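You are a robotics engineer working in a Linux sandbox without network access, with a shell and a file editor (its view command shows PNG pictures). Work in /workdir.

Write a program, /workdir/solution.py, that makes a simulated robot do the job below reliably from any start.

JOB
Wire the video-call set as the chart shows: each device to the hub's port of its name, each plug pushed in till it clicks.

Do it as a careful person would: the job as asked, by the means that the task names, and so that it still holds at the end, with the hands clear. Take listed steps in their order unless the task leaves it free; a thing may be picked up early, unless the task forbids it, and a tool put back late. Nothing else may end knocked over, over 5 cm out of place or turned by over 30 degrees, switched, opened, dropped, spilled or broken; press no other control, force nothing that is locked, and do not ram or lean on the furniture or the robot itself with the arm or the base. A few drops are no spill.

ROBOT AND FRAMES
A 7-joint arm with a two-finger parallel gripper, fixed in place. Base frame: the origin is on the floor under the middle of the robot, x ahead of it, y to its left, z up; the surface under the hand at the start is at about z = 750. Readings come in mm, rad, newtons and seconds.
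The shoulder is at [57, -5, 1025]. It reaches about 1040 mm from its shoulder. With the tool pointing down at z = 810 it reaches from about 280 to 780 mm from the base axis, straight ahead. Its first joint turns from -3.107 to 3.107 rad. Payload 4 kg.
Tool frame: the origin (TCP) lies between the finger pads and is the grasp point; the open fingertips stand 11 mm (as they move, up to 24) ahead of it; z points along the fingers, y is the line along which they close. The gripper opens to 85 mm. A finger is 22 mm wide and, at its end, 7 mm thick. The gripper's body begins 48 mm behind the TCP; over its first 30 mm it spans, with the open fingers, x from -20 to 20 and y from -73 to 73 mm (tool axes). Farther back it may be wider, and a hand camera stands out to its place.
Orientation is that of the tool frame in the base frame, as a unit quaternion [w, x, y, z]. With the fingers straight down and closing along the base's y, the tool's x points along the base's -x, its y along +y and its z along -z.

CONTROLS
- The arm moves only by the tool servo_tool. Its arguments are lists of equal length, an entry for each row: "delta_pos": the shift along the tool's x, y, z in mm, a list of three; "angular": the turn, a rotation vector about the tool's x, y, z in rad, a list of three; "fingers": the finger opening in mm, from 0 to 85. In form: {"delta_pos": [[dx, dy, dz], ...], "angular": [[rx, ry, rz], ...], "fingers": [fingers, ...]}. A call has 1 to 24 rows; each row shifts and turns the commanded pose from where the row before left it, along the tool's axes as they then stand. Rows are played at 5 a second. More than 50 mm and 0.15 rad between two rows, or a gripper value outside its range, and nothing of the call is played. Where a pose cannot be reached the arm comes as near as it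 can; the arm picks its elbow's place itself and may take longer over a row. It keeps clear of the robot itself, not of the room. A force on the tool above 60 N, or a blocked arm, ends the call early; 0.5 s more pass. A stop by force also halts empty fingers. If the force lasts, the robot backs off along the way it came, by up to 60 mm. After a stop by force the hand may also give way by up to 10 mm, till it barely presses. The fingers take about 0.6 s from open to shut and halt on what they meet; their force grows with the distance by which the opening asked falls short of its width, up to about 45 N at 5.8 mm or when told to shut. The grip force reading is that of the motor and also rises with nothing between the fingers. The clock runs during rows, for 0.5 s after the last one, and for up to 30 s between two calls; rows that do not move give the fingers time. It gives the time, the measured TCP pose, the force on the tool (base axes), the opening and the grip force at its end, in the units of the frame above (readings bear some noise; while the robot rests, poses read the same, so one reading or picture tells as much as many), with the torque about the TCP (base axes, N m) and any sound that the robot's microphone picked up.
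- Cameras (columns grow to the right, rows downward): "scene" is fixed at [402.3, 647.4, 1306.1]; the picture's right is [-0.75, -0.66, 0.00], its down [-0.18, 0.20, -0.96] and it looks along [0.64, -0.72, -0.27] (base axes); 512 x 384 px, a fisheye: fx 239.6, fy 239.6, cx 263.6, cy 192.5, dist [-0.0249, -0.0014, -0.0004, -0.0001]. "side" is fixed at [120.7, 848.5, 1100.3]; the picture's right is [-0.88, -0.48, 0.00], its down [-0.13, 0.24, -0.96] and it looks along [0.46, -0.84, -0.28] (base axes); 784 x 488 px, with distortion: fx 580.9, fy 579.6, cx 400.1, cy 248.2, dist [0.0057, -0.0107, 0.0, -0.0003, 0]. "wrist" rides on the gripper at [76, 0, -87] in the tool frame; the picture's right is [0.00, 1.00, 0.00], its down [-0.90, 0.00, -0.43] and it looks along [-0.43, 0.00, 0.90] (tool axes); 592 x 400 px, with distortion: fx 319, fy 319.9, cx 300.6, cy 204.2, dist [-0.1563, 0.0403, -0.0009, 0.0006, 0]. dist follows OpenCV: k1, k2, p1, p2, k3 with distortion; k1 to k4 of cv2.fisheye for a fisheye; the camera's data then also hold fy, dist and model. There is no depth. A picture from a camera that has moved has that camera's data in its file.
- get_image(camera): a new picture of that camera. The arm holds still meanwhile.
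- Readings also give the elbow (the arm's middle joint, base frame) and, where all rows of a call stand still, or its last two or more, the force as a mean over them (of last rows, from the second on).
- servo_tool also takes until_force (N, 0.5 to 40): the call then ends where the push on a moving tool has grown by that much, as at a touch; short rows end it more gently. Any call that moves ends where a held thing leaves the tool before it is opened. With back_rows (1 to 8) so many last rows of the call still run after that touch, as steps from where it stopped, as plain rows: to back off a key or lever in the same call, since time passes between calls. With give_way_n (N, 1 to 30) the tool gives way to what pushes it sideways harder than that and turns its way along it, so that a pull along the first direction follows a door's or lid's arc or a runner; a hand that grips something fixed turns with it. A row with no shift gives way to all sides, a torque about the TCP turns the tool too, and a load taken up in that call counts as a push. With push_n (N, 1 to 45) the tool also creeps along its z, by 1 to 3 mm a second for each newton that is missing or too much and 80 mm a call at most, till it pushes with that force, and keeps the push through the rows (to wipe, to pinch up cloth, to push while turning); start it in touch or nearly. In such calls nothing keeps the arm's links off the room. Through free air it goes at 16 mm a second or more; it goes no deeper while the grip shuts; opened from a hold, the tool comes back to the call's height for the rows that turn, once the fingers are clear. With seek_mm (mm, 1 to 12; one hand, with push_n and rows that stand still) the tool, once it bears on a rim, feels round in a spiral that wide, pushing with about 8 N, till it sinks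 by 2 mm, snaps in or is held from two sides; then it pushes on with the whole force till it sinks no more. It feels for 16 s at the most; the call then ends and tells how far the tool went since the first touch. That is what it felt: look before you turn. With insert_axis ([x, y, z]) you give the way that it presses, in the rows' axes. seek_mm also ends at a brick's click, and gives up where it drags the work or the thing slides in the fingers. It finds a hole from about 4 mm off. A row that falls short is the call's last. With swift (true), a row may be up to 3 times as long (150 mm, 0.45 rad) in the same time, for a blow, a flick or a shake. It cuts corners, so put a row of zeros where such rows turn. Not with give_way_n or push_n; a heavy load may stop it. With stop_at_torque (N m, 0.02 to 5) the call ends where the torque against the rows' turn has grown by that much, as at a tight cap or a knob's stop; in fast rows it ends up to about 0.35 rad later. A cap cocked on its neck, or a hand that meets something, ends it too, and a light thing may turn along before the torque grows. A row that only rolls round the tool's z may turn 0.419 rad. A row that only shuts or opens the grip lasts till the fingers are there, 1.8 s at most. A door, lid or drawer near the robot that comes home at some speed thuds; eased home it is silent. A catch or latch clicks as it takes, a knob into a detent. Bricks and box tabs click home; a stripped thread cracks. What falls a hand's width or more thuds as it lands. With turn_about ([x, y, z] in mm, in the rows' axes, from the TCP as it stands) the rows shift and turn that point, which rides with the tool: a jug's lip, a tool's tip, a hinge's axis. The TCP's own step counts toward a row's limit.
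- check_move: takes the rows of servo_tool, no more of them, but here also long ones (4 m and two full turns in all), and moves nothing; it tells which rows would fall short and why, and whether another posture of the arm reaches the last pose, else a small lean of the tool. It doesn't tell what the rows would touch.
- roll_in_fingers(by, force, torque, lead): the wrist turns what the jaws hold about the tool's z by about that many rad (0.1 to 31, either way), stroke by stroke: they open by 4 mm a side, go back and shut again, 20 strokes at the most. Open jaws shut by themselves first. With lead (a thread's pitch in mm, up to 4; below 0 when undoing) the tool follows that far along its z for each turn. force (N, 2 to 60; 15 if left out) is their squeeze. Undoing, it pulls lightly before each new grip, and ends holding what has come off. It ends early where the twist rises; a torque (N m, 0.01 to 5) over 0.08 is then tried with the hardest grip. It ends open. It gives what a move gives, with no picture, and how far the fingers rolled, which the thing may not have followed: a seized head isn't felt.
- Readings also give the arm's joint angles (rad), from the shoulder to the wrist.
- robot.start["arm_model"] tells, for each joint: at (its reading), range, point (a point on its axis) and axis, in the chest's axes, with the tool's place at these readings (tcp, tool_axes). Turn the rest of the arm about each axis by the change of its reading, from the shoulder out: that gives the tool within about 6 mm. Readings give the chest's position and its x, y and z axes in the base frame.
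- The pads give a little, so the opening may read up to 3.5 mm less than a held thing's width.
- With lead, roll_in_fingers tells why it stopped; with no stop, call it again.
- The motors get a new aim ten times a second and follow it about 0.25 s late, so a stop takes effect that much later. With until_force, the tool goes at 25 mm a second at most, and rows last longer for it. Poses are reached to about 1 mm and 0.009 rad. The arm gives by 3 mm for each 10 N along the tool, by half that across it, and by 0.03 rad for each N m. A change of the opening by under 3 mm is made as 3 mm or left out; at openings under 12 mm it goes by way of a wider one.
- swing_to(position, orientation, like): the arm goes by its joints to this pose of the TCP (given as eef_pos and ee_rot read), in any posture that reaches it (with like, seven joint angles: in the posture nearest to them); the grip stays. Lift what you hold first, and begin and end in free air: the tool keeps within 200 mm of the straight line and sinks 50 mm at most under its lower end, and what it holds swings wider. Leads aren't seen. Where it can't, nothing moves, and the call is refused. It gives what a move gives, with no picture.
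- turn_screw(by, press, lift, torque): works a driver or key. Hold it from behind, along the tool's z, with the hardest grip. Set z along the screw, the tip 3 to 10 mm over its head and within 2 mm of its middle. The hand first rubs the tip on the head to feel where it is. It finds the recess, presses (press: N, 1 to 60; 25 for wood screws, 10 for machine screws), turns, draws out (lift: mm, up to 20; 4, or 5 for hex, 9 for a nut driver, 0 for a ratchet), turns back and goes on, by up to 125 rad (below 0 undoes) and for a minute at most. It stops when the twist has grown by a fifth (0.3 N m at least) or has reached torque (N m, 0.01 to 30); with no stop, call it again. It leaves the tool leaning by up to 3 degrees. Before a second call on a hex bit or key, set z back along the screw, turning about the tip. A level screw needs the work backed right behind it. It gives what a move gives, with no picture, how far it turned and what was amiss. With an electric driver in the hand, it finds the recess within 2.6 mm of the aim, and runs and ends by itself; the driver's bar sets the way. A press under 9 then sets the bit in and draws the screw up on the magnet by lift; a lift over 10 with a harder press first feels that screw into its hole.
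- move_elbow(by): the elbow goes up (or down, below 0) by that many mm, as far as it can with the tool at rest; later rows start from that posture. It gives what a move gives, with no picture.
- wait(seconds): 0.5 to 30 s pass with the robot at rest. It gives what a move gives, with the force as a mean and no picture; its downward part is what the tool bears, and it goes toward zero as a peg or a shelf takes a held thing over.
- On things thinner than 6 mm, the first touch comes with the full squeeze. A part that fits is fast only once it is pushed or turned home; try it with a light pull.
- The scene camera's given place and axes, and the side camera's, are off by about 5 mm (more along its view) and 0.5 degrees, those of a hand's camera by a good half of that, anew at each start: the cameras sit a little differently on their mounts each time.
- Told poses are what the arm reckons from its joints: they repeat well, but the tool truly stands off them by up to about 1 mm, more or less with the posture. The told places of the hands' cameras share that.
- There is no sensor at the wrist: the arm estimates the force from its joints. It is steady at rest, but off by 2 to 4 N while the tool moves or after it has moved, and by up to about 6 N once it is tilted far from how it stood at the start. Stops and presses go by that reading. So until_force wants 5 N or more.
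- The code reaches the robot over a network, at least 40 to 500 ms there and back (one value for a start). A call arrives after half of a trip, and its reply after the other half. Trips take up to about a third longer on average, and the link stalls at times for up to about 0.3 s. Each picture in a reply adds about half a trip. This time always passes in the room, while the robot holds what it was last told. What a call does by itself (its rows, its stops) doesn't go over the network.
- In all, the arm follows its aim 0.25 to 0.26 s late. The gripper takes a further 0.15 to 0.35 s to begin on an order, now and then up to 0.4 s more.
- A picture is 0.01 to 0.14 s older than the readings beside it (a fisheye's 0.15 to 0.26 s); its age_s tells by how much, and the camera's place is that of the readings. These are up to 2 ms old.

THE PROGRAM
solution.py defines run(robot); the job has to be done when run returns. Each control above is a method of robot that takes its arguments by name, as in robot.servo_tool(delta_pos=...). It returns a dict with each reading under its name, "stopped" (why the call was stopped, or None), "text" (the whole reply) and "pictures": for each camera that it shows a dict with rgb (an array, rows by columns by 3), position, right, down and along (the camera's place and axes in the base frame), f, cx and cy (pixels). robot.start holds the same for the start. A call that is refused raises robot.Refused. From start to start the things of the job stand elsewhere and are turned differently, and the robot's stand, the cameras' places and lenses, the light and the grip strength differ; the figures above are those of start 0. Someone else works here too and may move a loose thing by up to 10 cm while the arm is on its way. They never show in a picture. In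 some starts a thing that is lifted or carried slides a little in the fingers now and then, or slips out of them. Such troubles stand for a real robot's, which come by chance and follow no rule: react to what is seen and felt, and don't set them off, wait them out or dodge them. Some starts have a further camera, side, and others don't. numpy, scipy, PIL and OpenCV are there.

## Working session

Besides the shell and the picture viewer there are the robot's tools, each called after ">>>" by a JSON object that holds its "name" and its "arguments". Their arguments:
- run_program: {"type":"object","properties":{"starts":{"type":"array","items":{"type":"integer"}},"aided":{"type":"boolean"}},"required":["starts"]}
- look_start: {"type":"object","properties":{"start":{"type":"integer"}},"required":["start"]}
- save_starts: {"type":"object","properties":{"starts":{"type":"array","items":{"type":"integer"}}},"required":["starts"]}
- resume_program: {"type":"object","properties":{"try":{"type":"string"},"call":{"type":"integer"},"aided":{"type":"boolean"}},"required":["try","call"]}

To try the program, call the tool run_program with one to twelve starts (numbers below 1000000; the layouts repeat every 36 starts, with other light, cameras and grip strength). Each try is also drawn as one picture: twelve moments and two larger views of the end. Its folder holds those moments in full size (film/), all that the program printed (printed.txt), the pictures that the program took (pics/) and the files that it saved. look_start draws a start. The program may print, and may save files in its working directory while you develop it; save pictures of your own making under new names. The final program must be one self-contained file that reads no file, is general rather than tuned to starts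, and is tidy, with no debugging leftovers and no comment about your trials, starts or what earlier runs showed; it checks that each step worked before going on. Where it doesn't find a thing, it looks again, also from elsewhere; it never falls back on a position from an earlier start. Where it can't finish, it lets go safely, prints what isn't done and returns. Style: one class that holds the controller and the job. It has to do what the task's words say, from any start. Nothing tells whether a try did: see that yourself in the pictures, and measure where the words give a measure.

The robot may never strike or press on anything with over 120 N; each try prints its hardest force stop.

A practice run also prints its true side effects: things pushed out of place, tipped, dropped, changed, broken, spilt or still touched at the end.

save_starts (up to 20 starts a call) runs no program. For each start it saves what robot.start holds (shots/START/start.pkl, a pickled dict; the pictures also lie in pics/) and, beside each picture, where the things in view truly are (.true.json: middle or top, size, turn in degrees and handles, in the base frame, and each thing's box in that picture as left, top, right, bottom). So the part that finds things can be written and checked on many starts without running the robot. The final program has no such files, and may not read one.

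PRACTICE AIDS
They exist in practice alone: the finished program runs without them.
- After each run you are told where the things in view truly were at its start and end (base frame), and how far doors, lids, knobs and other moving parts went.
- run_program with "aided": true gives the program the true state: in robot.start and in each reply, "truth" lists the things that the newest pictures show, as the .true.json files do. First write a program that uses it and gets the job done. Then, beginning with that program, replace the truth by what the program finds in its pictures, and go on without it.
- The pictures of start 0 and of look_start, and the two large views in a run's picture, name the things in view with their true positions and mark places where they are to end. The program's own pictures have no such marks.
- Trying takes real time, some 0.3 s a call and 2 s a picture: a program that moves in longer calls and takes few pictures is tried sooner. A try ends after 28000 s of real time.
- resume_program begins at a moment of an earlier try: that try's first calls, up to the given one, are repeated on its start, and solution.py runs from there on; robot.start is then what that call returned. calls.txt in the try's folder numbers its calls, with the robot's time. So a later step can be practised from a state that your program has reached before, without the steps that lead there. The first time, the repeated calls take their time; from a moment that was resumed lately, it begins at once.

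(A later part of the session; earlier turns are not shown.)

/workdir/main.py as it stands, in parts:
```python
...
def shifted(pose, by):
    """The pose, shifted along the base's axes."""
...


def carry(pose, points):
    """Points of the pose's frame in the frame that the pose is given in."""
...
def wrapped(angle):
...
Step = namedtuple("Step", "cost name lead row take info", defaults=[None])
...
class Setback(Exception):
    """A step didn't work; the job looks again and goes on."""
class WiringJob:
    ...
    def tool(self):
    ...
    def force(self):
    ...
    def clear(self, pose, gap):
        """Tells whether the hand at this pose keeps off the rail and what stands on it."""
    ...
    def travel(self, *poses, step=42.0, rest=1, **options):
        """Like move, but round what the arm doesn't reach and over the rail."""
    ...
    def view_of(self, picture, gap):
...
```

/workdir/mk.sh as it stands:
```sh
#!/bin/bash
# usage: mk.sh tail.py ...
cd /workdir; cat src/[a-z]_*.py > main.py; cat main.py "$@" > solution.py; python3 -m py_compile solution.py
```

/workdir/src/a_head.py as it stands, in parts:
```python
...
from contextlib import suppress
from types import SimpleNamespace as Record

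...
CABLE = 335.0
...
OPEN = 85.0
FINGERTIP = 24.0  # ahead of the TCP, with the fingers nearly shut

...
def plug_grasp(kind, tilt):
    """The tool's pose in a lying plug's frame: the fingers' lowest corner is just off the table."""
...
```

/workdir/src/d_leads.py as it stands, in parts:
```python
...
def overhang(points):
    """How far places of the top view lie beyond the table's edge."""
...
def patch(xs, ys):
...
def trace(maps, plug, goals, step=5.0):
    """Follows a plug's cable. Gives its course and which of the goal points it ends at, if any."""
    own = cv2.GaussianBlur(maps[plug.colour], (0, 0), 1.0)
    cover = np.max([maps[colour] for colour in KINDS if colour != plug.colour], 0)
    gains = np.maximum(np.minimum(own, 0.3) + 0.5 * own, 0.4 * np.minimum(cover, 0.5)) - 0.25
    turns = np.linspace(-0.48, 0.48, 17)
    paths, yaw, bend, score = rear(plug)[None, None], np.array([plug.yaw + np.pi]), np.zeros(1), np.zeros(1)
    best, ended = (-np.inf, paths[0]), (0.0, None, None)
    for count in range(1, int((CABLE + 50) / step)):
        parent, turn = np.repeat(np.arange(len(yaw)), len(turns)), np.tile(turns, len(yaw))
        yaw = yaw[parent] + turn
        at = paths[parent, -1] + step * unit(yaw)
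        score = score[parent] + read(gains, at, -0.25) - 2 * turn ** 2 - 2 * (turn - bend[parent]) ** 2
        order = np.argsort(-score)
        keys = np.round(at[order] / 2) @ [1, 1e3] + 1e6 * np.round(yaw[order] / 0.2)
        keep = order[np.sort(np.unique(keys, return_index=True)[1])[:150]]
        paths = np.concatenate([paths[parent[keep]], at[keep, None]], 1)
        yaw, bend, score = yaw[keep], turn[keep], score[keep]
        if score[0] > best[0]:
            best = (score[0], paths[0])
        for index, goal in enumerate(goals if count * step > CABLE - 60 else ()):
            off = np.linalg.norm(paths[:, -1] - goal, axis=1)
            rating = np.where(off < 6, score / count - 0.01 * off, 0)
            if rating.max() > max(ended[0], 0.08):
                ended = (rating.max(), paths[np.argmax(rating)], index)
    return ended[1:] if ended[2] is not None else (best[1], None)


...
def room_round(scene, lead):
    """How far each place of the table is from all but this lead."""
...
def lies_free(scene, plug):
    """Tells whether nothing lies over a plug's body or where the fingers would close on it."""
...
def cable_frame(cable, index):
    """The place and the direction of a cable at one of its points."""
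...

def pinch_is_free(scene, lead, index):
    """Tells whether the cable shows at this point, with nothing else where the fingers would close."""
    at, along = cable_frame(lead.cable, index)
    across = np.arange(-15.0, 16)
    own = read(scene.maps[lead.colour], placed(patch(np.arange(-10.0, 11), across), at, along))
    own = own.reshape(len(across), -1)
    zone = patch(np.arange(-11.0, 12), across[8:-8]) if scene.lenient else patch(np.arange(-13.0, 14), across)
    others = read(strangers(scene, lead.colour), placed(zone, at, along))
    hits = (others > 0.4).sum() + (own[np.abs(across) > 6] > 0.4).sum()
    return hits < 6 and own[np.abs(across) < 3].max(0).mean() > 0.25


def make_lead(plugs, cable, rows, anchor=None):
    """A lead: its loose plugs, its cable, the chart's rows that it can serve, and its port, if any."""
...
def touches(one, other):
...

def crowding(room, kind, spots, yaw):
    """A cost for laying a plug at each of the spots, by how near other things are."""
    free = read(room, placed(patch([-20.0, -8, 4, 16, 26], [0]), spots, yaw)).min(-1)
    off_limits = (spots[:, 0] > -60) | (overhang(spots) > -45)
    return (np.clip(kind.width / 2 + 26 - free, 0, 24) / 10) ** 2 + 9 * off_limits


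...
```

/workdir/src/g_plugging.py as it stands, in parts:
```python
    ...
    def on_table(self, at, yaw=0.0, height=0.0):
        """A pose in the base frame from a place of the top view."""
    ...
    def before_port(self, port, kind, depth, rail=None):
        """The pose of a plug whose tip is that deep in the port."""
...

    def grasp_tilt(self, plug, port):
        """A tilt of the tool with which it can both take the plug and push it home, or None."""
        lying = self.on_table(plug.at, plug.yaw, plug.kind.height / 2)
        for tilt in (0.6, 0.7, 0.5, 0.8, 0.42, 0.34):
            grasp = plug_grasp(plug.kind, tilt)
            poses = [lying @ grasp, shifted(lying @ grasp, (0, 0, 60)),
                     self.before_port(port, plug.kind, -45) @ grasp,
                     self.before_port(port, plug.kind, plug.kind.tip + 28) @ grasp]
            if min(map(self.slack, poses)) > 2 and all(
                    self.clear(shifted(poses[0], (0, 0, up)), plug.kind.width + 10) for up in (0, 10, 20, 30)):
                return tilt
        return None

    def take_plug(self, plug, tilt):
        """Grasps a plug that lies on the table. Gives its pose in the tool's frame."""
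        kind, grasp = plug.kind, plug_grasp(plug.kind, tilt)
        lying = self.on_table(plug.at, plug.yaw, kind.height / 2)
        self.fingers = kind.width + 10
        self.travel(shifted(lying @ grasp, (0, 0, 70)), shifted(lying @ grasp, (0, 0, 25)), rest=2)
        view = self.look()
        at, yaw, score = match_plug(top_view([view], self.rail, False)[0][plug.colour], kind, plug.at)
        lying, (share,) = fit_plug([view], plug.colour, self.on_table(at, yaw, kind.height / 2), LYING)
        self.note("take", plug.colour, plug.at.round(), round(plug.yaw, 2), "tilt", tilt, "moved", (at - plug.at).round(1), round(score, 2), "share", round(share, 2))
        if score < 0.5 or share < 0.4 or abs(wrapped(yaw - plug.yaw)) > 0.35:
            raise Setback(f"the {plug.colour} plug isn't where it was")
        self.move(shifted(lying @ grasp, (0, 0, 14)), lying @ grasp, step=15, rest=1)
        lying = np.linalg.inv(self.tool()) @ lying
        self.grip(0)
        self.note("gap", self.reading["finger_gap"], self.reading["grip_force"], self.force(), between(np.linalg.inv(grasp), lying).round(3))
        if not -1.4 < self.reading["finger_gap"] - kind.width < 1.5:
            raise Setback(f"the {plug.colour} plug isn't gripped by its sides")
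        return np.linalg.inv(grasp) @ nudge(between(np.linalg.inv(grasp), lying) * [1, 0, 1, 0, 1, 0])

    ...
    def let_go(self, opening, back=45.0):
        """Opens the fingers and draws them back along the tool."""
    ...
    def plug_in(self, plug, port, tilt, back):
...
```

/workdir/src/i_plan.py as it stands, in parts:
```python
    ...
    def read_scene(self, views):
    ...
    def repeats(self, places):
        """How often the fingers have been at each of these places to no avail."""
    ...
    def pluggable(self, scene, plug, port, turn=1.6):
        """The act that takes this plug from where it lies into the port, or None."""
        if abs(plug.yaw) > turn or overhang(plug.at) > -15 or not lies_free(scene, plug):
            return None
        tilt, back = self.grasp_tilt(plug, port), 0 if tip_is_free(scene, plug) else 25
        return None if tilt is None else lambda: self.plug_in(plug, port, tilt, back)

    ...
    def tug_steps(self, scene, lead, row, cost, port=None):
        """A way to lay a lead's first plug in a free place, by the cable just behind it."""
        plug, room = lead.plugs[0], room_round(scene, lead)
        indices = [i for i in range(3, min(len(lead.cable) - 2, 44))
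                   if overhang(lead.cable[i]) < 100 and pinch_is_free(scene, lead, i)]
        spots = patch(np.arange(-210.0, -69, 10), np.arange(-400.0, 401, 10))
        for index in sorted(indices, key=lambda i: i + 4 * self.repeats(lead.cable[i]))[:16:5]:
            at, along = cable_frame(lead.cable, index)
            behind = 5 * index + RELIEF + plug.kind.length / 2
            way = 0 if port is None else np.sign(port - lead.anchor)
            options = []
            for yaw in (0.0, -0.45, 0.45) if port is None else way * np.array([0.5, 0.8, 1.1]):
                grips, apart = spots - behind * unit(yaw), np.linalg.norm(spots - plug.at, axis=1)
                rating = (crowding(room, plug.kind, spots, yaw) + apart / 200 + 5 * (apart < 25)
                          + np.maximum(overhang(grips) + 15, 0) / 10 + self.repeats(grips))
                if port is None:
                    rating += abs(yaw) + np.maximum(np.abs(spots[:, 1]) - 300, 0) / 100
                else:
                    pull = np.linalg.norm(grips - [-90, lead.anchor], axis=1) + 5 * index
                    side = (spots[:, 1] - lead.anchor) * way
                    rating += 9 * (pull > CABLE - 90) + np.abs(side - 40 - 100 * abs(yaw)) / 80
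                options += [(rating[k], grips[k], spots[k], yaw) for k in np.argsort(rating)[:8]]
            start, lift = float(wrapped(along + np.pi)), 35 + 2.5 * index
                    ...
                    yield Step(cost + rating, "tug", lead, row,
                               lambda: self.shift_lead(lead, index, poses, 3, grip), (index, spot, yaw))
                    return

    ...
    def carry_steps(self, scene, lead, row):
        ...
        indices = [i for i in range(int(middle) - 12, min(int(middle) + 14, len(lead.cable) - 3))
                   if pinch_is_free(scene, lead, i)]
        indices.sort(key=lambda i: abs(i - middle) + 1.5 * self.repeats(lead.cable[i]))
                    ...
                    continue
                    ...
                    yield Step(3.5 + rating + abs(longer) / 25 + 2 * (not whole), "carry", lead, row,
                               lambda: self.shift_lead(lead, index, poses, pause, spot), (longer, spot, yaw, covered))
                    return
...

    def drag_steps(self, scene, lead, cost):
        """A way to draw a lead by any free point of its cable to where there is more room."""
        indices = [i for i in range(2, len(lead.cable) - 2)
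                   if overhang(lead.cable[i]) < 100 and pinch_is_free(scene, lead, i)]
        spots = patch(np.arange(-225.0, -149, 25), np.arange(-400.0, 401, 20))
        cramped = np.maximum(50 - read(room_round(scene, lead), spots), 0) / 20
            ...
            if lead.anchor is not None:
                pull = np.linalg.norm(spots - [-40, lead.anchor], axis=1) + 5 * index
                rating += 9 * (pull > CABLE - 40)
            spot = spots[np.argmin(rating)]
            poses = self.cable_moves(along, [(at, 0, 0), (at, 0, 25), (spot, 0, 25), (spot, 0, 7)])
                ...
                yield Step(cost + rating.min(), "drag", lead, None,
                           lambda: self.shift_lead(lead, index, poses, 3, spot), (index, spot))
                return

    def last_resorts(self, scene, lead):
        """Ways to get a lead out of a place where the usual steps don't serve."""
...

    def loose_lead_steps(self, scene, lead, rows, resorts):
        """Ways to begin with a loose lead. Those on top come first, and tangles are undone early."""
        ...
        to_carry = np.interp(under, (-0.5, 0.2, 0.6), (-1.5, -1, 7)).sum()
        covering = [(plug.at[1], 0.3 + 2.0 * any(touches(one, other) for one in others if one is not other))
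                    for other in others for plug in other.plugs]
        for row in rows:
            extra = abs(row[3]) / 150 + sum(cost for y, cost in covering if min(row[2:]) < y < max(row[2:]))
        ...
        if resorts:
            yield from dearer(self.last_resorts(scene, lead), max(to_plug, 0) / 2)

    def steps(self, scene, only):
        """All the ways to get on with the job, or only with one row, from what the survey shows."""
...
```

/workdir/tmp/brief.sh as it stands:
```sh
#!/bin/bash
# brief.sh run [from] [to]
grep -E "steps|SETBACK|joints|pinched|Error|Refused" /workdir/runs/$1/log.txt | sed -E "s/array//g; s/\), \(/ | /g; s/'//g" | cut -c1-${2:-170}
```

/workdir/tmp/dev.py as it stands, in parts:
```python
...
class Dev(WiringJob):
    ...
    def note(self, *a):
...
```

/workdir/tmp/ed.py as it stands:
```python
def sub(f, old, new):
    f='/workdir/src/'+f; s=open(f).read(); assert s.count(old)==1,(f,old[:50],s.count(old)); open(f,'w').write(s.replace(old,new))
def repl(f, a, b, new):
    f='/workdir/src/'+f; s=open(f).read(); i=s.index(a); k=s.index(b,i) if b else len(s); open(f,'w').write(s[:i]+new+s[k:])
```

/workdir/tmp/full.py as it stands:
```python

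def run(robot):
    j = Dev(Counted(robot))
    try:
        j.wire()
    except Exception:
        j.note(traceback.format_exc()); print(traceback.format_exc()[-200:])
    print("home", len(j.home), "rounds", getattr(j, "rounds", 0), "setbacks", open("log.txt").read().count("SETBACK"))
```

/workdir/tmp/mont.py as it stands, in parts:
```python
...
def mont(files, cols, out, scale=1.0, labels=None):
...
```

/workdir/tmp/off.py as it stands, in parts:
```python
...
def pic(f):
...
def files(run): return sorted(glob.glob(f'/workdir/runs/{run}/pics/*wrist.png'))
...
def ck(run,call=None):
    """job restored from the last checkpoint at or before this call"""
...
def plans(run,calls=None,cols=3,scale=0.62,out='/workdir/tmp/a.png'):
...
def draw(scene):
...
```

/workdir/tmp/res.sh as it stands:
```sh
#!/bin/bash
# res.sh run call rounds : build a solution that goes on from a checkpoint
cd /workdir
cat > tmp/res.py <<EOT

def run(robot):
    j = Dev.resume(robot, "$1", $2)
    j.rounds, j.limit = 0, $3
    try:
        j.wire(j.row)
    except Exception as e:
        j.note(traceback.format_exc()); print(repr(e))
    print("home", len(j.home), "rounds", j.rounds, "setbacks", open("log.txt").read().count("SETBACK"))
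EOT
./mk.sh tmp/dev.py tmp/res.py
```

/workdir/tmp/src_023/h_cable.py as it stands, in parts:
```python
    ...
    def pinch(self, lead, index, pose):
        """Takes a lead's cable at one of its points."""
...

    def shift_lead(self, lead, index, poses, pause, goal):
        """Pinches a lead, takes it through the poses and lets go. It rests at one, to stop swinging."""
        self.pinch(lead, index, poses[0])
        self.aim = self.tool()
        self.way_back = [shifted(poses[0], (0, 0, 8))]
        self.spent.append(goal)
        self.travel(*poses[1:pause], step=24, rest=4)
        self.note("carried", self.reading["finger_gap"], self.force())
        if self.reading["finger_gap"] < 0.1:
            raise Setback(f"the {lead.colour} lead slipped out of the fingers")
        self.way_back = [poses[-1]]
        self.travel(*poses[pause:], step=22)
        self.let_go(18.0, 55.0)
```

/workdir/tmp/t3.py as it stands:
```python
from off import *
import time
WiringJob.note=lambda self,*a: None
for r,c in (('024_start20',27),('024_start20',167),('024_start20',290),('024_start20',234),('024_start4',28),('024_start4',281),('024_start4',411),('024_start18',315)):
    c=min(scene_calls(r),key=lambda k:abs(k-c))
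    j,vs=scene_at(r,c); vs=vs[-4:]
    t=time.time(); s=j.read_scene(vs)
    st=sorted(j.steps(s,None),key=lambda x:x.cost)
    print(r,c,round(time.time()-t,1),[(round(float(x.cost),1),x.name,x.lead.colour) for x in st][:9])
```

```bash
cd /workdir; grep -vE "checkp|joints|unwound" runs/026_start20/log.txt | cut -c1-200 | head -64; cd tmp; python3 -c "
from off import *
r='026_start20'
fs=files(r); print(len(fs))
mont(sorted(glob.glob(f'/workdir/runs/{r}/plan_*.png'))[:6],3,'b.png',0.6,list(range(6)))
mont(fs[4:13],3,'a.png',1.0,list(range(9)))"
```

```text
[476 #291] scene [('yellow', [([-175.0, 220.0], 2.4, 1.2), ([-119.0, 312.0], 1.8, 1.1)], 68, ['CAMERA'], None)]
[476 #291] steps [(11.7, 'plug', 'yellow', 'CAMERA'), (13.9, 'drag', 'yellow', None)] None
[483 #293] take yellow [-175.  220.] 2.36 tilt 0.6 moved [-0.5  0. ] 1.29 share 0.93
[486 #295] gap 20.1 37.4 [1.84 1.79 0.79] [ 0.325  0.462  0.43  -0.     0.     0.001]
[492 #298] in hand [ 0.586  0.038 -0.     0.    -0.     0.024] 0.81 free [ 0.081 -0.034 -0.276  0.001 -0.018  0.007] 0.78 rail [ 0.134 -0.324  0.241 -0.     0.     0.   ] 105
[496 #300] probe 0 1.1 tip [4.2 0.5 0.9] F [-0.3 -0.2  0.4]
[498 #301]   push [ 6.  -0.   1.1] tip [5.6 0.5 0.8] F [-7.7 -0.4  1.7] rot [-0.001 -0.008 -0.003] 20.1 []
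[499 #302]   push [10.  -0.1  2.1] tip [6.8 0.3 0.7] F [-11.2  -0.7   1.8] rot [ 0.001 -0.006 -0.002] 20.1 []
[500 #303]   push [14.  -0.2  3. ] tip [10.5  0.3  0.8] F [-12.2  -1.    1. ] rot [-0.002 -0.002 -0.001] 20.1 ['snap']
[505 #307] seat yellow 185.0 0.2 0.92
[511 #311] scene [('yellow', [([-123.0, 291.0], 1.6, 0.8)], 33, ['CAMERA'], 185.0)]
[511 #311] steps [(8.4, 'drag', 'yellow', None)] (16, array([-175.,  260.]))
[511 #311] SETBACK there is no good way to go on from this view
[522 #320] scene [('yellow', [([-123.0, 288.0], 1.6, 0.8)], 33, ['CAMERA'], 185.0)]
[522 #320] steps [(8.4, 'drag', 'yellow', None)] (16, array([-175.,  260.]))
[527 #322] pinch yellow [-76. 205.] shift [-3.3 -7.3] 0.01
[527 #322] SETBACK the yellow lead isn't where it was
[539 #332] scene [('yellow', [([-123.0, 288.0], 1.6, 0.8)], 33, ['CAMERA'], 185.0)]
[539 #332] steps [(10.3, 'drag', 'yellow', None)] (19, array([-175.,  260.]))
[544 #334] pinch yellow [-63. 198.] shift [-3.3 -7.3] 0.11
[544 #334] SETBACK the yellow lead isn't where it was
[556 #344] scene [('yellow', [([-123.0, 288.0], 1.6, 0.8)], 33, ['CAMERA'], 185.0)]
[556 #344] steps [(11.4, 'drag', 'yellow', None)] (16, array([-175.,  260.]))
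[561 #346] pinch yellow [-76. 206.] shift [-3.9 -7. ] 0.02
[561 #346] SETBACK the yellow lead isn't where it was
[576 #357] scene [('yellow', [([-123.0, 288.0], 1.6, 0.8)], 33, ['CAMERA'], 185.0)]
[576 #357] steps [(13.3, 'drag', 'yellow', None)] (19, array([-175.,  260.]))
[582 #359] pinch yellow [-62. 198.] shift [-3.4 -7.2] 0.18
[582 #359] SETBACK the yellow lead isn't where it was
[594 #369] scene [('yellow', [([-123.0, 288.0], 1.6, 0.8)], 33, ['CAMERA'], 185.0)]
[594 #369] steps [(14.4, 'drag', 'yellow', None)] (16, array([-175.,  260.]))
[599 #371] pinch yellow [-76. 205.] shift [-3.3 -7.3] 0.03
[599 #371] SETBACK the yellow lead isn't where it was
[614 #382] scene [('yellow', [([-123.0, 288.0], 1.6, 0.8)], 33, ['CAMERA'], 185.0)]
[614 #382] steps [(16.3, 'drag', 'yellow', None)] (19, array([-175.,  260.]))
[620 #384] pinch yellow [-62. 199.] shift [-3.3 -7.3] 0.08
[620 #384] SETBACK the yellow lead isn't where it was
[632 #394] scene [('yellow', [([-123.0, 288.0], 1.6, 0.8)], 33, ['CAMERA'], 185.0)]
[632 #394] steps [(17.4, 'drag', 'yellow', None)] (16, array([-175.,  260.]))
[637 #396] pinch yellow [-75. 206.] shift [-4.2 -6.8] 0.02
[637 #396] SETBACK the yellow lead isn't where it was
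[652 #407] scene [('yellow', [([-123.0, 288.0], 1.6, 0.8)], 33, ['CAMERA'], 185.0)]
[652 #407] steps [(19.3, 'drag', 'yellow', None)] (19, array([-175.,  260.]))
[657 #409] pinch yellow [-62. 198.] shift [-3.8 -7.1] 0.35
[662 #412] pinched 2.7 36.4 [ 1.81  0.04 -2.53]
[664 #413] SETBACK the arm was held up on its way
[670 #418] Traceback (most recent call last):
  File "solution.py", line 1521, in run
    j.wire(j.row)
    ~~~~~~^^^^^^^
  File "solution.py", line 1436, in wire
    ~~~~~~~~~~~~~~~^^^^^
    raise RuntimeError("too many rounds")
RuntimeError: too many rounds

49
```

View /workdir/tmp/a.png

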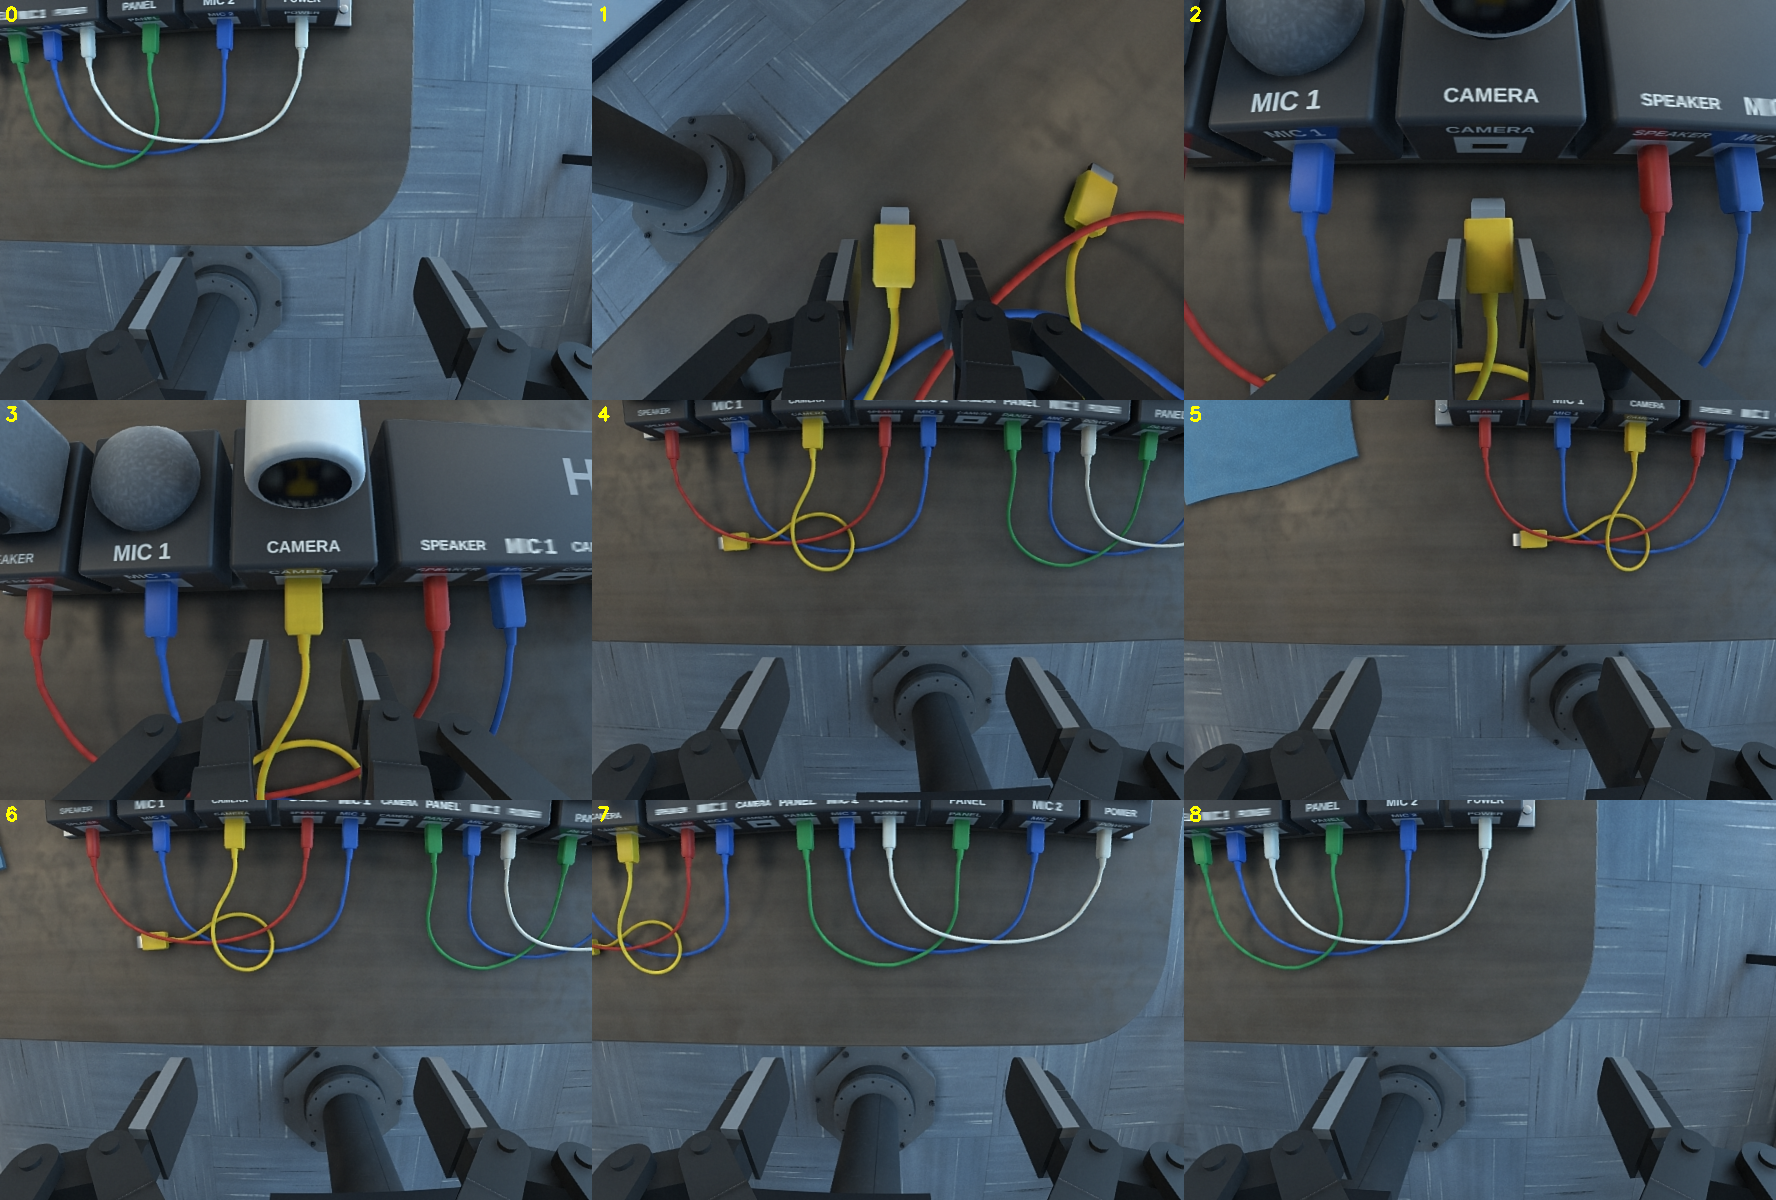

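```bash
cd /workdir/tmp && python3 - <<'EOF'
from ed import *
# ---- trace keeps several branches alive
sub('d_leads.py','''        keep = order[np.sort(np.unique(keys, return_index=True)[1])[:150]]
''','''        keep = order[np.sort(np.unique(keys, return_index=True)[1])[:600]]
        near = np.abs(at[keep, None] - at[keep]).max(-1) < 9
        keep = keep[np.tril(near).sum(1) <= 50][:150]
''')
# ---- a tilt for any way of a plug
f='g_plugging.py'
repl(f,'    def grasp_tilt(','    def take_plug(','''    def tilt_for(self, plug, goals):
        """A tilt of the tool with which it can take the plug and bring it to these poses, or None."""
        lying = self.on_table(plug.at, plug.yaw, plug.kind.height / 2)
        for tilt in (0.6, 0.7, 0.5, 0.8, 0.42, 0.34):
            grasp = plug_grasp(plug.kind, tilt)
            above = [shifted(lying @ grasp, (0, 0, up)) for up in (0, 10, 20, 30, 60)]
            if (min(map(self.slack, above + [goal @ grasp for goal in goals])) > 2
                    and all(self.clear(pose, plug.kind.width + 10) for pose in above)):
                return tilt
        return None

    def grasp_tilt(self, plug, port):
        """A tilt of the tool with which it can both take the plug and push it home, or None."""
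        return self.tilt_for(plug, [self.before_port(port, plug.kind, depth)
                                    for depth in (-45, plug.kind.tip + 28)])

''')
f='h_cable.py'
repl(f,'    def shift_lead(',None,'''    def shift_lead(self, lead, index, poses, pause, goal):
        """Pinches a lead, takes it through the poses and lets go. It rests at one, to stop swinging.

        As long as the lead may catch on another, the arm stops at a light pull."""
        self.pinch(lead, index, poses[0])
        self.aim = self.tool()
        self.way_back = [shifted(poses[0], (0, 0, 8))]
        self.spent.append(goal)
        self.travel(*poses[1:min(pause, 7)], step=24, rest=0, until_force=PULL)
        self.travel(*poses[min(pause - 1, 7):pause], step=24, rest=4)
        self.note("carried", self.reading["finger_gap"], self.force())
        if self.reading["finger_gap"] < 0.1:
            raise Setback(f"the {lead.colour} lead slipped out of the fingers")
        self.way_back = [poses[-1]]
        self.travel(*poses[pause:], step=22)
        self.let_go(18.0, 55.0)

    def draw_by_plug(self, plug, tilt, goals):
        """Takes a plug through the poses, with its lead trailing, and lets go."""
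        self.spent += [plug.at, carry(np.linalg.inv(self.rail), goals[-1][:3, 3])[:2]]
        grasp = np.linalg.inv(self.take_plug(plug, tilt))
        self.travel(*(goal @ grasp for goal in goals), step=24, until_force=PULL)
        self.let_go(plug.kind.width + 10)
''')
sub('a_head.py','''FINGERTIP = 24.0''','''PULL = 14.0  # the most that a lead is pulled with
FINGERTIP = 24.0''')
f='i_plan.py'
sub(f,'''        indices = [i for i in range(2, len(lead.cable) - 2)
                   if overhang(lead.cable[i]) < 100 and pinch_is_free(scene, lead, i)]
''','''        indices = [i for i in range(2, len(lead.cable) - 2) if can_pinch(scene, lead, i)]
''')
sub(f,'''        indices = [i for i in range(3, min(len(lead.cable) - 2, 44))
                   if overhang(lead.cable[i]) < 100 and pinch_is_free(scene, lead, i)]
''','''        indices = [i for i in range(3, min(len(lead.cable) - 2, 44)) if can_pinch(scene, lead, i)]
''')
sub(f,'''                   if pinch_is_free(scene, lead, i)]''','''                   if can_pinch(scene, lead, i)]''')
sub(f,'''                pull = np.linalg.norm(spots - [-40, lead.anchor], axis=1) + 5 * index
                rating += 9 * (pull > CABLE - 40)
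''','''                pull = np.linalg.norm(spots - [-40, lead.anchor], axis=1) + 5 * index
                rating += 9 * (pull > min(CABLE, 5 * len(lead.cable)) - 30)
''')
sub(f,'''rating += 9 * (pull > CABLE - 90) + np.abs(''','''rating += 9 * (pull > min(CABLE, 5 * len(lead.cable)) - 90) + np.abs(''')
repl(f,'    def last_resorts(','    def loose_lead_steps(','''    def draw_steps(self, scene, lead, plug):
        """Ways to draw a loose lead out by one of its plugs, along the front of the table."""
        if overhang(plug.at) > -15 or not lies_free(scene, plug):
            return
        room, low = room_round(scene, lead), plug.kind.height / 2 + 2
        for way in (-1, 1):
            spots, yaw = patch([-200.0], plug.at[1] + way * np.arange(120, 301, 20)), way * 1.3
            rating = (crowding(room, plug.kind, spots, yaw) + self.repeats(spots) + self.repeats(plug.at)
                      + (300 - np.abs(spots[:, 1] - plug.at[1])) / 120 + abs(wrapped(yaw - plug.yaw)))
            for k in np.argsort(rating):
                goals = [self.on_table(plug.at, plug.yaw, low + 15),
                         self.on_table((-200, plug.at[1] + 60 * way), yaw, low + 25),
                         self.on_table(spots[k], yaw, low + 25), self.on_table(spots[k], yaw, low)]
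                tilt = self.tilt_for(plug, goals)
                if tilt is not None and rating[k] < 9 and abs(spots[k, 1]) < 470:
                    yield Step(9 + rating[k], "draw", lead, None, partial(self.draw_by_plug, plug, tilt, goals), spots[k])
                    break

    def last_resorts(self, scene, lead):
        """Ways to get a lead out of a place where the usual steps don't serve."""
        loose = lead.anchor is None
        ports = [(row, port) for row in lead.rows for port in row[2:] if port != lead.anchor]
        for plug, cable in zip(lead.plugs, (lead.cable, lead.cable[::-1])):
            row, port = min(ports, key=lambda entry: abs(entry[1] - plug.at[1]))
            act = self.pluggable(scene, plug, port, 2.8)
            if act is not None:
                yield Step((18 if loose else 3) + abs(plug.yaw), "plug", lead, row, act)
            if loose:
                plugs = sorted(lead.plugs, key=lambda other: other is not plug)
                yield from self.tug_steps(scene, make_lead(plugs, cable, lead.rows), None, 10.0)
                yield from self.draw_steps(scene, lead, plug)
        yield from self.drag_steps(scene, lead, 13.0 if loose else 8.0)

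''')
sub(f,'''        covering = [(plug.at[1], 0.3 + 2.0 * any(touches(one, other) for one in others if one is not other))
                    for other in others for plug in other.plugs]
''','''        covering = [(plug.at[1], 0.3 + 2.0 * lies_badly(other, others)) for other in others for plug in other.plugs]
''')
sub(f,'lambda: self.plug_in(plug, port, tilt, back)','partial(self.plug_in, plug, port, tilt, back)')
sub(f,'lambda: self.shift_lead(lead, index, poses, 3, grip)','partial(self.shift_lead, lead, index, poses, 3, grip)')
sub(f,'lambda: self.shift_lead(lead, index, poses, pause, spot)','partial(self.shift_lead, lead, index, poses, pause, spot)')
sub(f,'lambda: self.shift_lead(lead, index, poses, 3, spot)','partial(self.shift_lead, lead, index, poses, 3, spot)')
sub('a_head.py','from types import','from functools import partial\nfrom types import')
f='d_leads.py'
sub(f,'''def pinch_is_free(scene, lead, index):
    """Tells whether the cable shows at this point, with nothing else where the fingers would close."""
    at, along = cable_frame(lead.cable, index)
''','''def can_pinch(scene, lead, index):
    """Tells whether the cable lies at this point, with nothing else where the fingers would close."""
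    at, along = cable_frame(lead.cable, index)
    if overhang(at) > 100 or (lead.anchor is not None and len(lead.cable) - index < 20):
        return False
''')
sub(f,'''def crowding(''','''def lies_badly(lead, leads):
    """Tells whether a lead would be hard to get at once another is wired over it."""
    return (any(touches(lead, other) for other in leads if other is not lead)
            or any(abs(plug.yaw) > 1.3 for plug in lead.plugs) or lead.cable[len(lead.cable) // 2, 0] > -150)


def crowding(''')
EOF
cd ..; ./mk.sh tmp/dev.py tmp/full.py; cd tmp; cat >> t3.py <<'EOF'
r='026_start20'
fs=files(r); j=ck(r,330)
vs=[j.view_of(pic(f),85) for f in fs[9:13]]
s=j.read_scene(vs); print([(l.colour,len(l.cable)) for l in s.leads]); cv2.imwrite('a.png',draw(s))
print([(round(float(x.cost),1),x.name,x.info) for x in j.steps(s,None)])
EOF
python3 t3.py
```

```text
024_start20 27 6.3 [(2.5, 'plug', 'blue'), (2.5, 'plug', 'blue'), (4.0, 'carry', 'blue'), (7.1, 'carry', 'white'), (7.4, 'carry', 'blue'), (7.5, 'plug', 'blue'), (8.0, 'carry', 'blue'), (9.5, 'carry', 'green'), (10.1, 'tug', 'blue')]
024_start20 167 3.4 [(4.3, 'carry', 'white'), (8.1, 'carry', 'yellow'), (9.7, 'draw', 'red'), (10.2, 'tug', 'red'), (10.3, 'tug', 'red'), (11.0, 'draw', 'white'), (11.0, 'draw', 'white'), (11.1, 'tug', 'white'), (11.2, 'tug', 'white')]
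024_start20 290 2.1 [(10.6, 'draw', 'yellow'), (11.6, 'draw', 'yellow'), (13.8, 'drag', 'yellow'), (20.4, 'plug', 'yellow')]
024_start20 234 2.8 [(9.7, 'draw', 'red'), (10.2, 'tug', 'red'), (10.3, 'tug', 'yellow'), (10.4, 'tug', 'red'), (10.6, 'draw', 'yellow'), (10.7, 'carry', 'red'), (10.9, 'draw', 'yellow'), (11.6, 'draw', 'red'), (13.0, 'drag', 'yellow')]
024_start4 28 6.6 [(2.5, 'plug', 'blue'), (2.6, 'plug', 'blue'), (4.0, 'carry', 'blue'), (7.3, 'carry', 'blue'), (7.5, 'carry', 'green'), (8.6, 'carry', 'blue'), (8.9, 'plug', 'blue'), (10.1, 'tug', 'blue'), (10.1, 'tug', 'blue')]
024_start4 281 2.4 [(10.5, 'tug', 'yellow'), (10.6, 'draw', 'yellow'), (11.0, 'draw', 'yellow'), (13.1, 'drag', 'yellow'), (13.1, 'draw', 'white'), (13.5, 'tug', 'white'), (13.7, 'draw', 'white'), (16.1, 'drag', 'white'), (18.7, 'plug', 'yellow')]
024_start4 411 1.6 [(4.7, 'carry', 'yellow'), (10.3, 'tug', 'yellow'), (10.5, 'tug', 'yellow'), (13.1, 'drag', 'yellow')]
024_start18 318 1.9 [(1.3, 'tug', 'yellow'), (4.8, 'carry', 'red'), (8.2, 'drag', 'yellow'), (10.0, 'draw', 'red'), (10.1, 'tug', 'red'), (10.4, 'tug', 'red'), (11.3, 'draw', 'red'), (11.5, 'draw', 'red'), (11.7, 'draw', 'red')]
[('yellow', 69)]
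[(2.2, 'tug', (15, array([-160.,   70.]), np.float64(-0.8))), (8.1, 'drag', (15, array([-200.,  200.])))]
```

View /workdir/tmp/a.png

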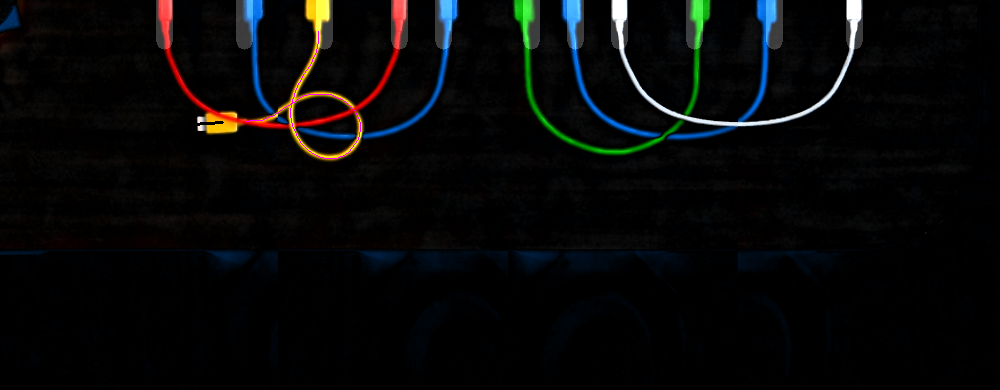

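```bash
cd /workdir/tmp && python3 - <<'EOF'
from ed import *
sub('i_plan.py','max(to_plug, 0) / 2)','max(to_plug, 0) / 2 + 4 * (not lies_badly(lead, others)))')
EOF
cd ..; tmp/res.sh 024_start20 282 8
```

```text
(no output)
```

>>> {"name": "resume_program", "arguments": {"try": "024_start20", "call": 282}}

```text
start 20: the program ran to its end; ended at 635 s after 101 calls; force stops 0; side effects: none; picture: runs/027_start20/film.png
truly, at the start (base frame, mm): red lead middle [534.0, 61.0, 753.0]; red plug middle [633.0, 28.0, 756.0], turned -125.0 degrees; red plug middle [600.0, -18.0, 756.0], turned -123.0 degrees; blue lead middle [533.0, 112.0, 755.0]; blue plug middle [624.0, 143.0, 756.0], turned -87.0 degrees; blue plug middle [639.0, 103.0, 757.0], turned -81.0 degrees; yellow lead middle [525.0, 333.0, 754.0]; yellow plug middle [589.0, 413.0, 755.0], turned -55.0 degrees; yellow plug middle [620.0, 366.0, 755.0], turned -54.0 degrees; green lead middle [541.0, -263.0, 752.0]; green plug middle [638.0, -235.0, 755.0], turned -89.0 degrees; green plug middle [639.0, -291.0, 755.0], turned -89.0 degrees; blue lead middle [519.0, -81.0, 753.0]; blue plug middle [621.0, -89.0, 756.0], turned -110.0 degrees; blue plug middle [602.0, -141.0, 756.0], turned -110.0 degrees; white lead middle [546.0, 264.0, 753.0]
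truly, at the end (base frame, mm): red lead middle [615.0, 278.0, 769.0]; red plug middle [698.0, 395.0, 786.0], turned -89.0 degrees; red plug middle [699.0, 160.0, 786.0], turned -91.0 degrees; blue lead middle [609.0, 215.0, 766.0]; blue plug middle [699.0, 314.0, 786.0], turned -89.0 degrees; blue plug middle [698.0, 116.0, 786.0], turned -90.0 degrees; yellow lead middle [604.0, 153.0, 774.0]; yellow plug middle [696.0, 72.0, 786.0], turned 89.0 degrees; yellow plug middle [696.0, 235.0, 787.0], turned 91.0 degrees; green lead middle [604.0, -54.0, 767.0]; green plug middle [696.0, 27.0, 786.0], turned -88.0 degrees; green plug middle [696.0, -134.0, 786.0], turned -92.0 degrees; blue lead middle [609.0, -116.0, 766.0]; blue plug middle [698.0, -16.0, 786.0], turned -89.0 degrees; blue plug middle [698.0, -215.0, 786.0], turned -91.0 degrees; white lead middle [615.0, -178.0, 771.0]
All six leads are wired.
home 12 rounds 5 setbacks 0
```

```bash
cd /workdir; tmp/brief.sh 027_start20 150 | grep -v joints; cd tmp; python3 -c "
from off import *
plans('027_start20',None,2,0.7)"; cd ..; ./mk.sh tmp/dev.py tmp/full.py
```

```text
[476 #291] steps [(10.6, draw, yellow, None | 11.6, draw, yellow, None | 13.9, drag, yellow, None | 20.4, plug, yellow, CAMERA)] [-200.   460.5]
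[514 #307] steps [(4.5, carry, yellow, CAMERA | 14.3, tug, yellow, None | 14.8, tug, yellow, None | 17.1, drag, yellow, None | 18.0, draw, yellow, Non
[525 #312] pinched 2.4 37.5 [ 0.99  0.98 -1.  ]
[558 #321] steps [(2.2, plug, yellow, CAMERA | 3.4, plug, yellow, CAMERA | 8.1, carry, yellow, CAMERA)] None
[586 #341] steps [(0.0, plug, yellow, CAMERA | 1.3, tug, yellow, CAMERA | 4.1, plug, yellow, CAMERA | 8.1, drag, yellow, None)] None
```

View /workdir/tmp/a.png

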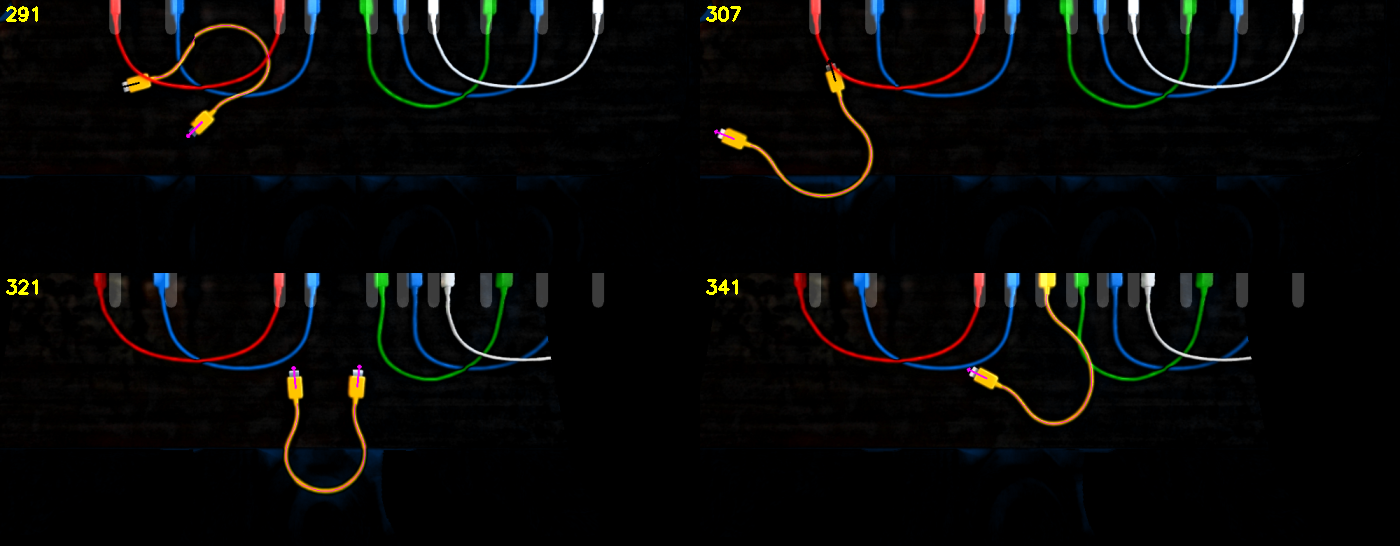

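```bash
cd /workdir && ls && wc -l src/*.py solution.py && cat mk.sh && cat tmp/dev.py tmp/full.py && cat tmp/brief.sh
```

```text
__pycache__
main.py
mk.sh
pics
runs
shots
solution.py
src
start0
tmp
   105 src/a_head.py
   112 src/b_geom.py
    58 src/c_rail.py
   313 src/d_leads.py
    50 src/e_plug.py
   264 src/f_arm.py
   210 src/g_plugging.py
    78 src/h_cable.py
   301 src/i_plan.py
  1562 solution.py
  3053 total
#!/bin/bash
# usage: mk.sh tail.py ...
cd /workdir; cat src/[a-z]_*.py > main.py; cat main.py "$@" > solution.py; python3 -m py_compile solution.py

import pickle, os, traceback
np.set_printoptions(suppress=True, linewidth=200, legacy="1.25")
class Counted:
    def __init__(self, robot, calls=0):
        self.inner, self.calls, self.start, self.Refused = robot, calls, robot.start, robot.Refused
    def __getattr__(self, name):
        def call(**kw):
            self.calls += 1
            return getattr(self.inner, name)(**kw)
        return call

class Dev(WiringJob):
    limit = 44
    def note(self, *a):
        with open("log.txt", "a") as f:
            print(f"[{self.reading['clock']:.0f} #{self.robot.calls}]", *a, file=f)
    def checkpoint(self, row=None):
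        state = {k: v for k, v in self.__dict__.items() if k not in ("robot", "reading")}
        state["reading"] = {k: v for k, v in self.reading.items() if k != "pictures"}
        state["row"] = row
        pickle.dump(state, open(f"ck_{self.robot.calls}.pkl", "wb"))
        self.note("checkpoint", sorted(self.home))
        self.rounds = getattr(self, "rounds", 0) + 1
        if self.rounds > self.limit:
            raise RuntimeError("too many rounds")
    @classmethod
    def resume(cls, robot, run, call):
        j = cls.__new__(cls)
        j.__dict__.update(pickle.load(open(f"/workdir/runs/{run}/ck_{call}.pkl", "rb")))
        j.robot = Counted(robot, call)
        for k, v in dict(calibrated=True, blind=0, checked=set()).items(): j.__dict__.setdefault(k, v)
        return j
    def command(self, control, **kw):
        super().command(control, **kw)
        r = self.reading
        if r["stopped"] or "out of reach" in r["text"]:
            txt = " / ".join(l for l in r["text"].split("\n") if not l.startswith(("clock", "ee_rot", "chest", "moment", "elbow")))
            if "until_force" not in kw or "reach" in r["text"]:
                self.note("   STOP", repr(r["stopped"]), txt[:520])
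    def overview(self, *ys):
        vs = []
        self.fingers = OPEN
        for y in ys:
            self.travel(self.eye_at(carry(self.rail, (-145, y, -37)), 380, 0, 0.45, above=0.18)); vs.append(self.look())
        maps, _ = top_view(vs, self.rail)
        return maps, find_plugs(maps)
    def look(self):
        v = super().look()
        self.shots = getattr(self, "shots", 0) + 1
        self.note("   (pic", self.shots, ")") if False else None
        return v
    def read_scene(self, views):
        scene = super().read_scene(views)
        COL = dict(red=(0,0,255),blue=(255,120,0),green=(0,200,0),yellow=(0,220,255),white=(255,255,255))
        im = np.clip(sum(scene.maps[c][::-1,::-1,None]*np.array(COL[c])*0.9 for c in scene.maps)+scene.fixed[::-1,::-1,None]*60,0,255).astype(np.uint8).copy()
        px = lambda p: np.round(np.stack([PLAN_Y[-1]-p[...,1],PLAN_X[-1]-p[...,0]],-1)).astype(np.int32)
        for l in scene.leads:
            cv2.polylines(im,[px(l.cable)],False,(255,0,255),1)
            for p in l.plugs:
                cv2.arrowedLine(im,tuple(px(p.at)),tuple(px(p.at+30*unit(p.yaw))),(255,0,255) if lies_free(scene,p) else (0,0,0),2)
        cv2.imwrite(f"plan_{self.robot.calls:04d}.png", im[:390,130:1130])
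        return scene

def run(robot):
    j = Dev(Counted(robot))
    try:
        j.wire()
    except Exception:
        j.note(traceback.format_exc()); print(traceback.format_exc()[-200:])
    print("home", len(j.home), "rounds", getattr(j, "rounds", 0), "setbacks", open("log.txt").read().count("SETBACK"))
#!/bin/bash
# brief.sh run [from] [to]
grep -E "steps|SETBACK|joints|pinched|Error|Refused" /workdir/runs/$1/log.txt | sed -E "s/array//g; s/\), \(/ | /g; s/'//g" | cut -c1-${2:-170}
```

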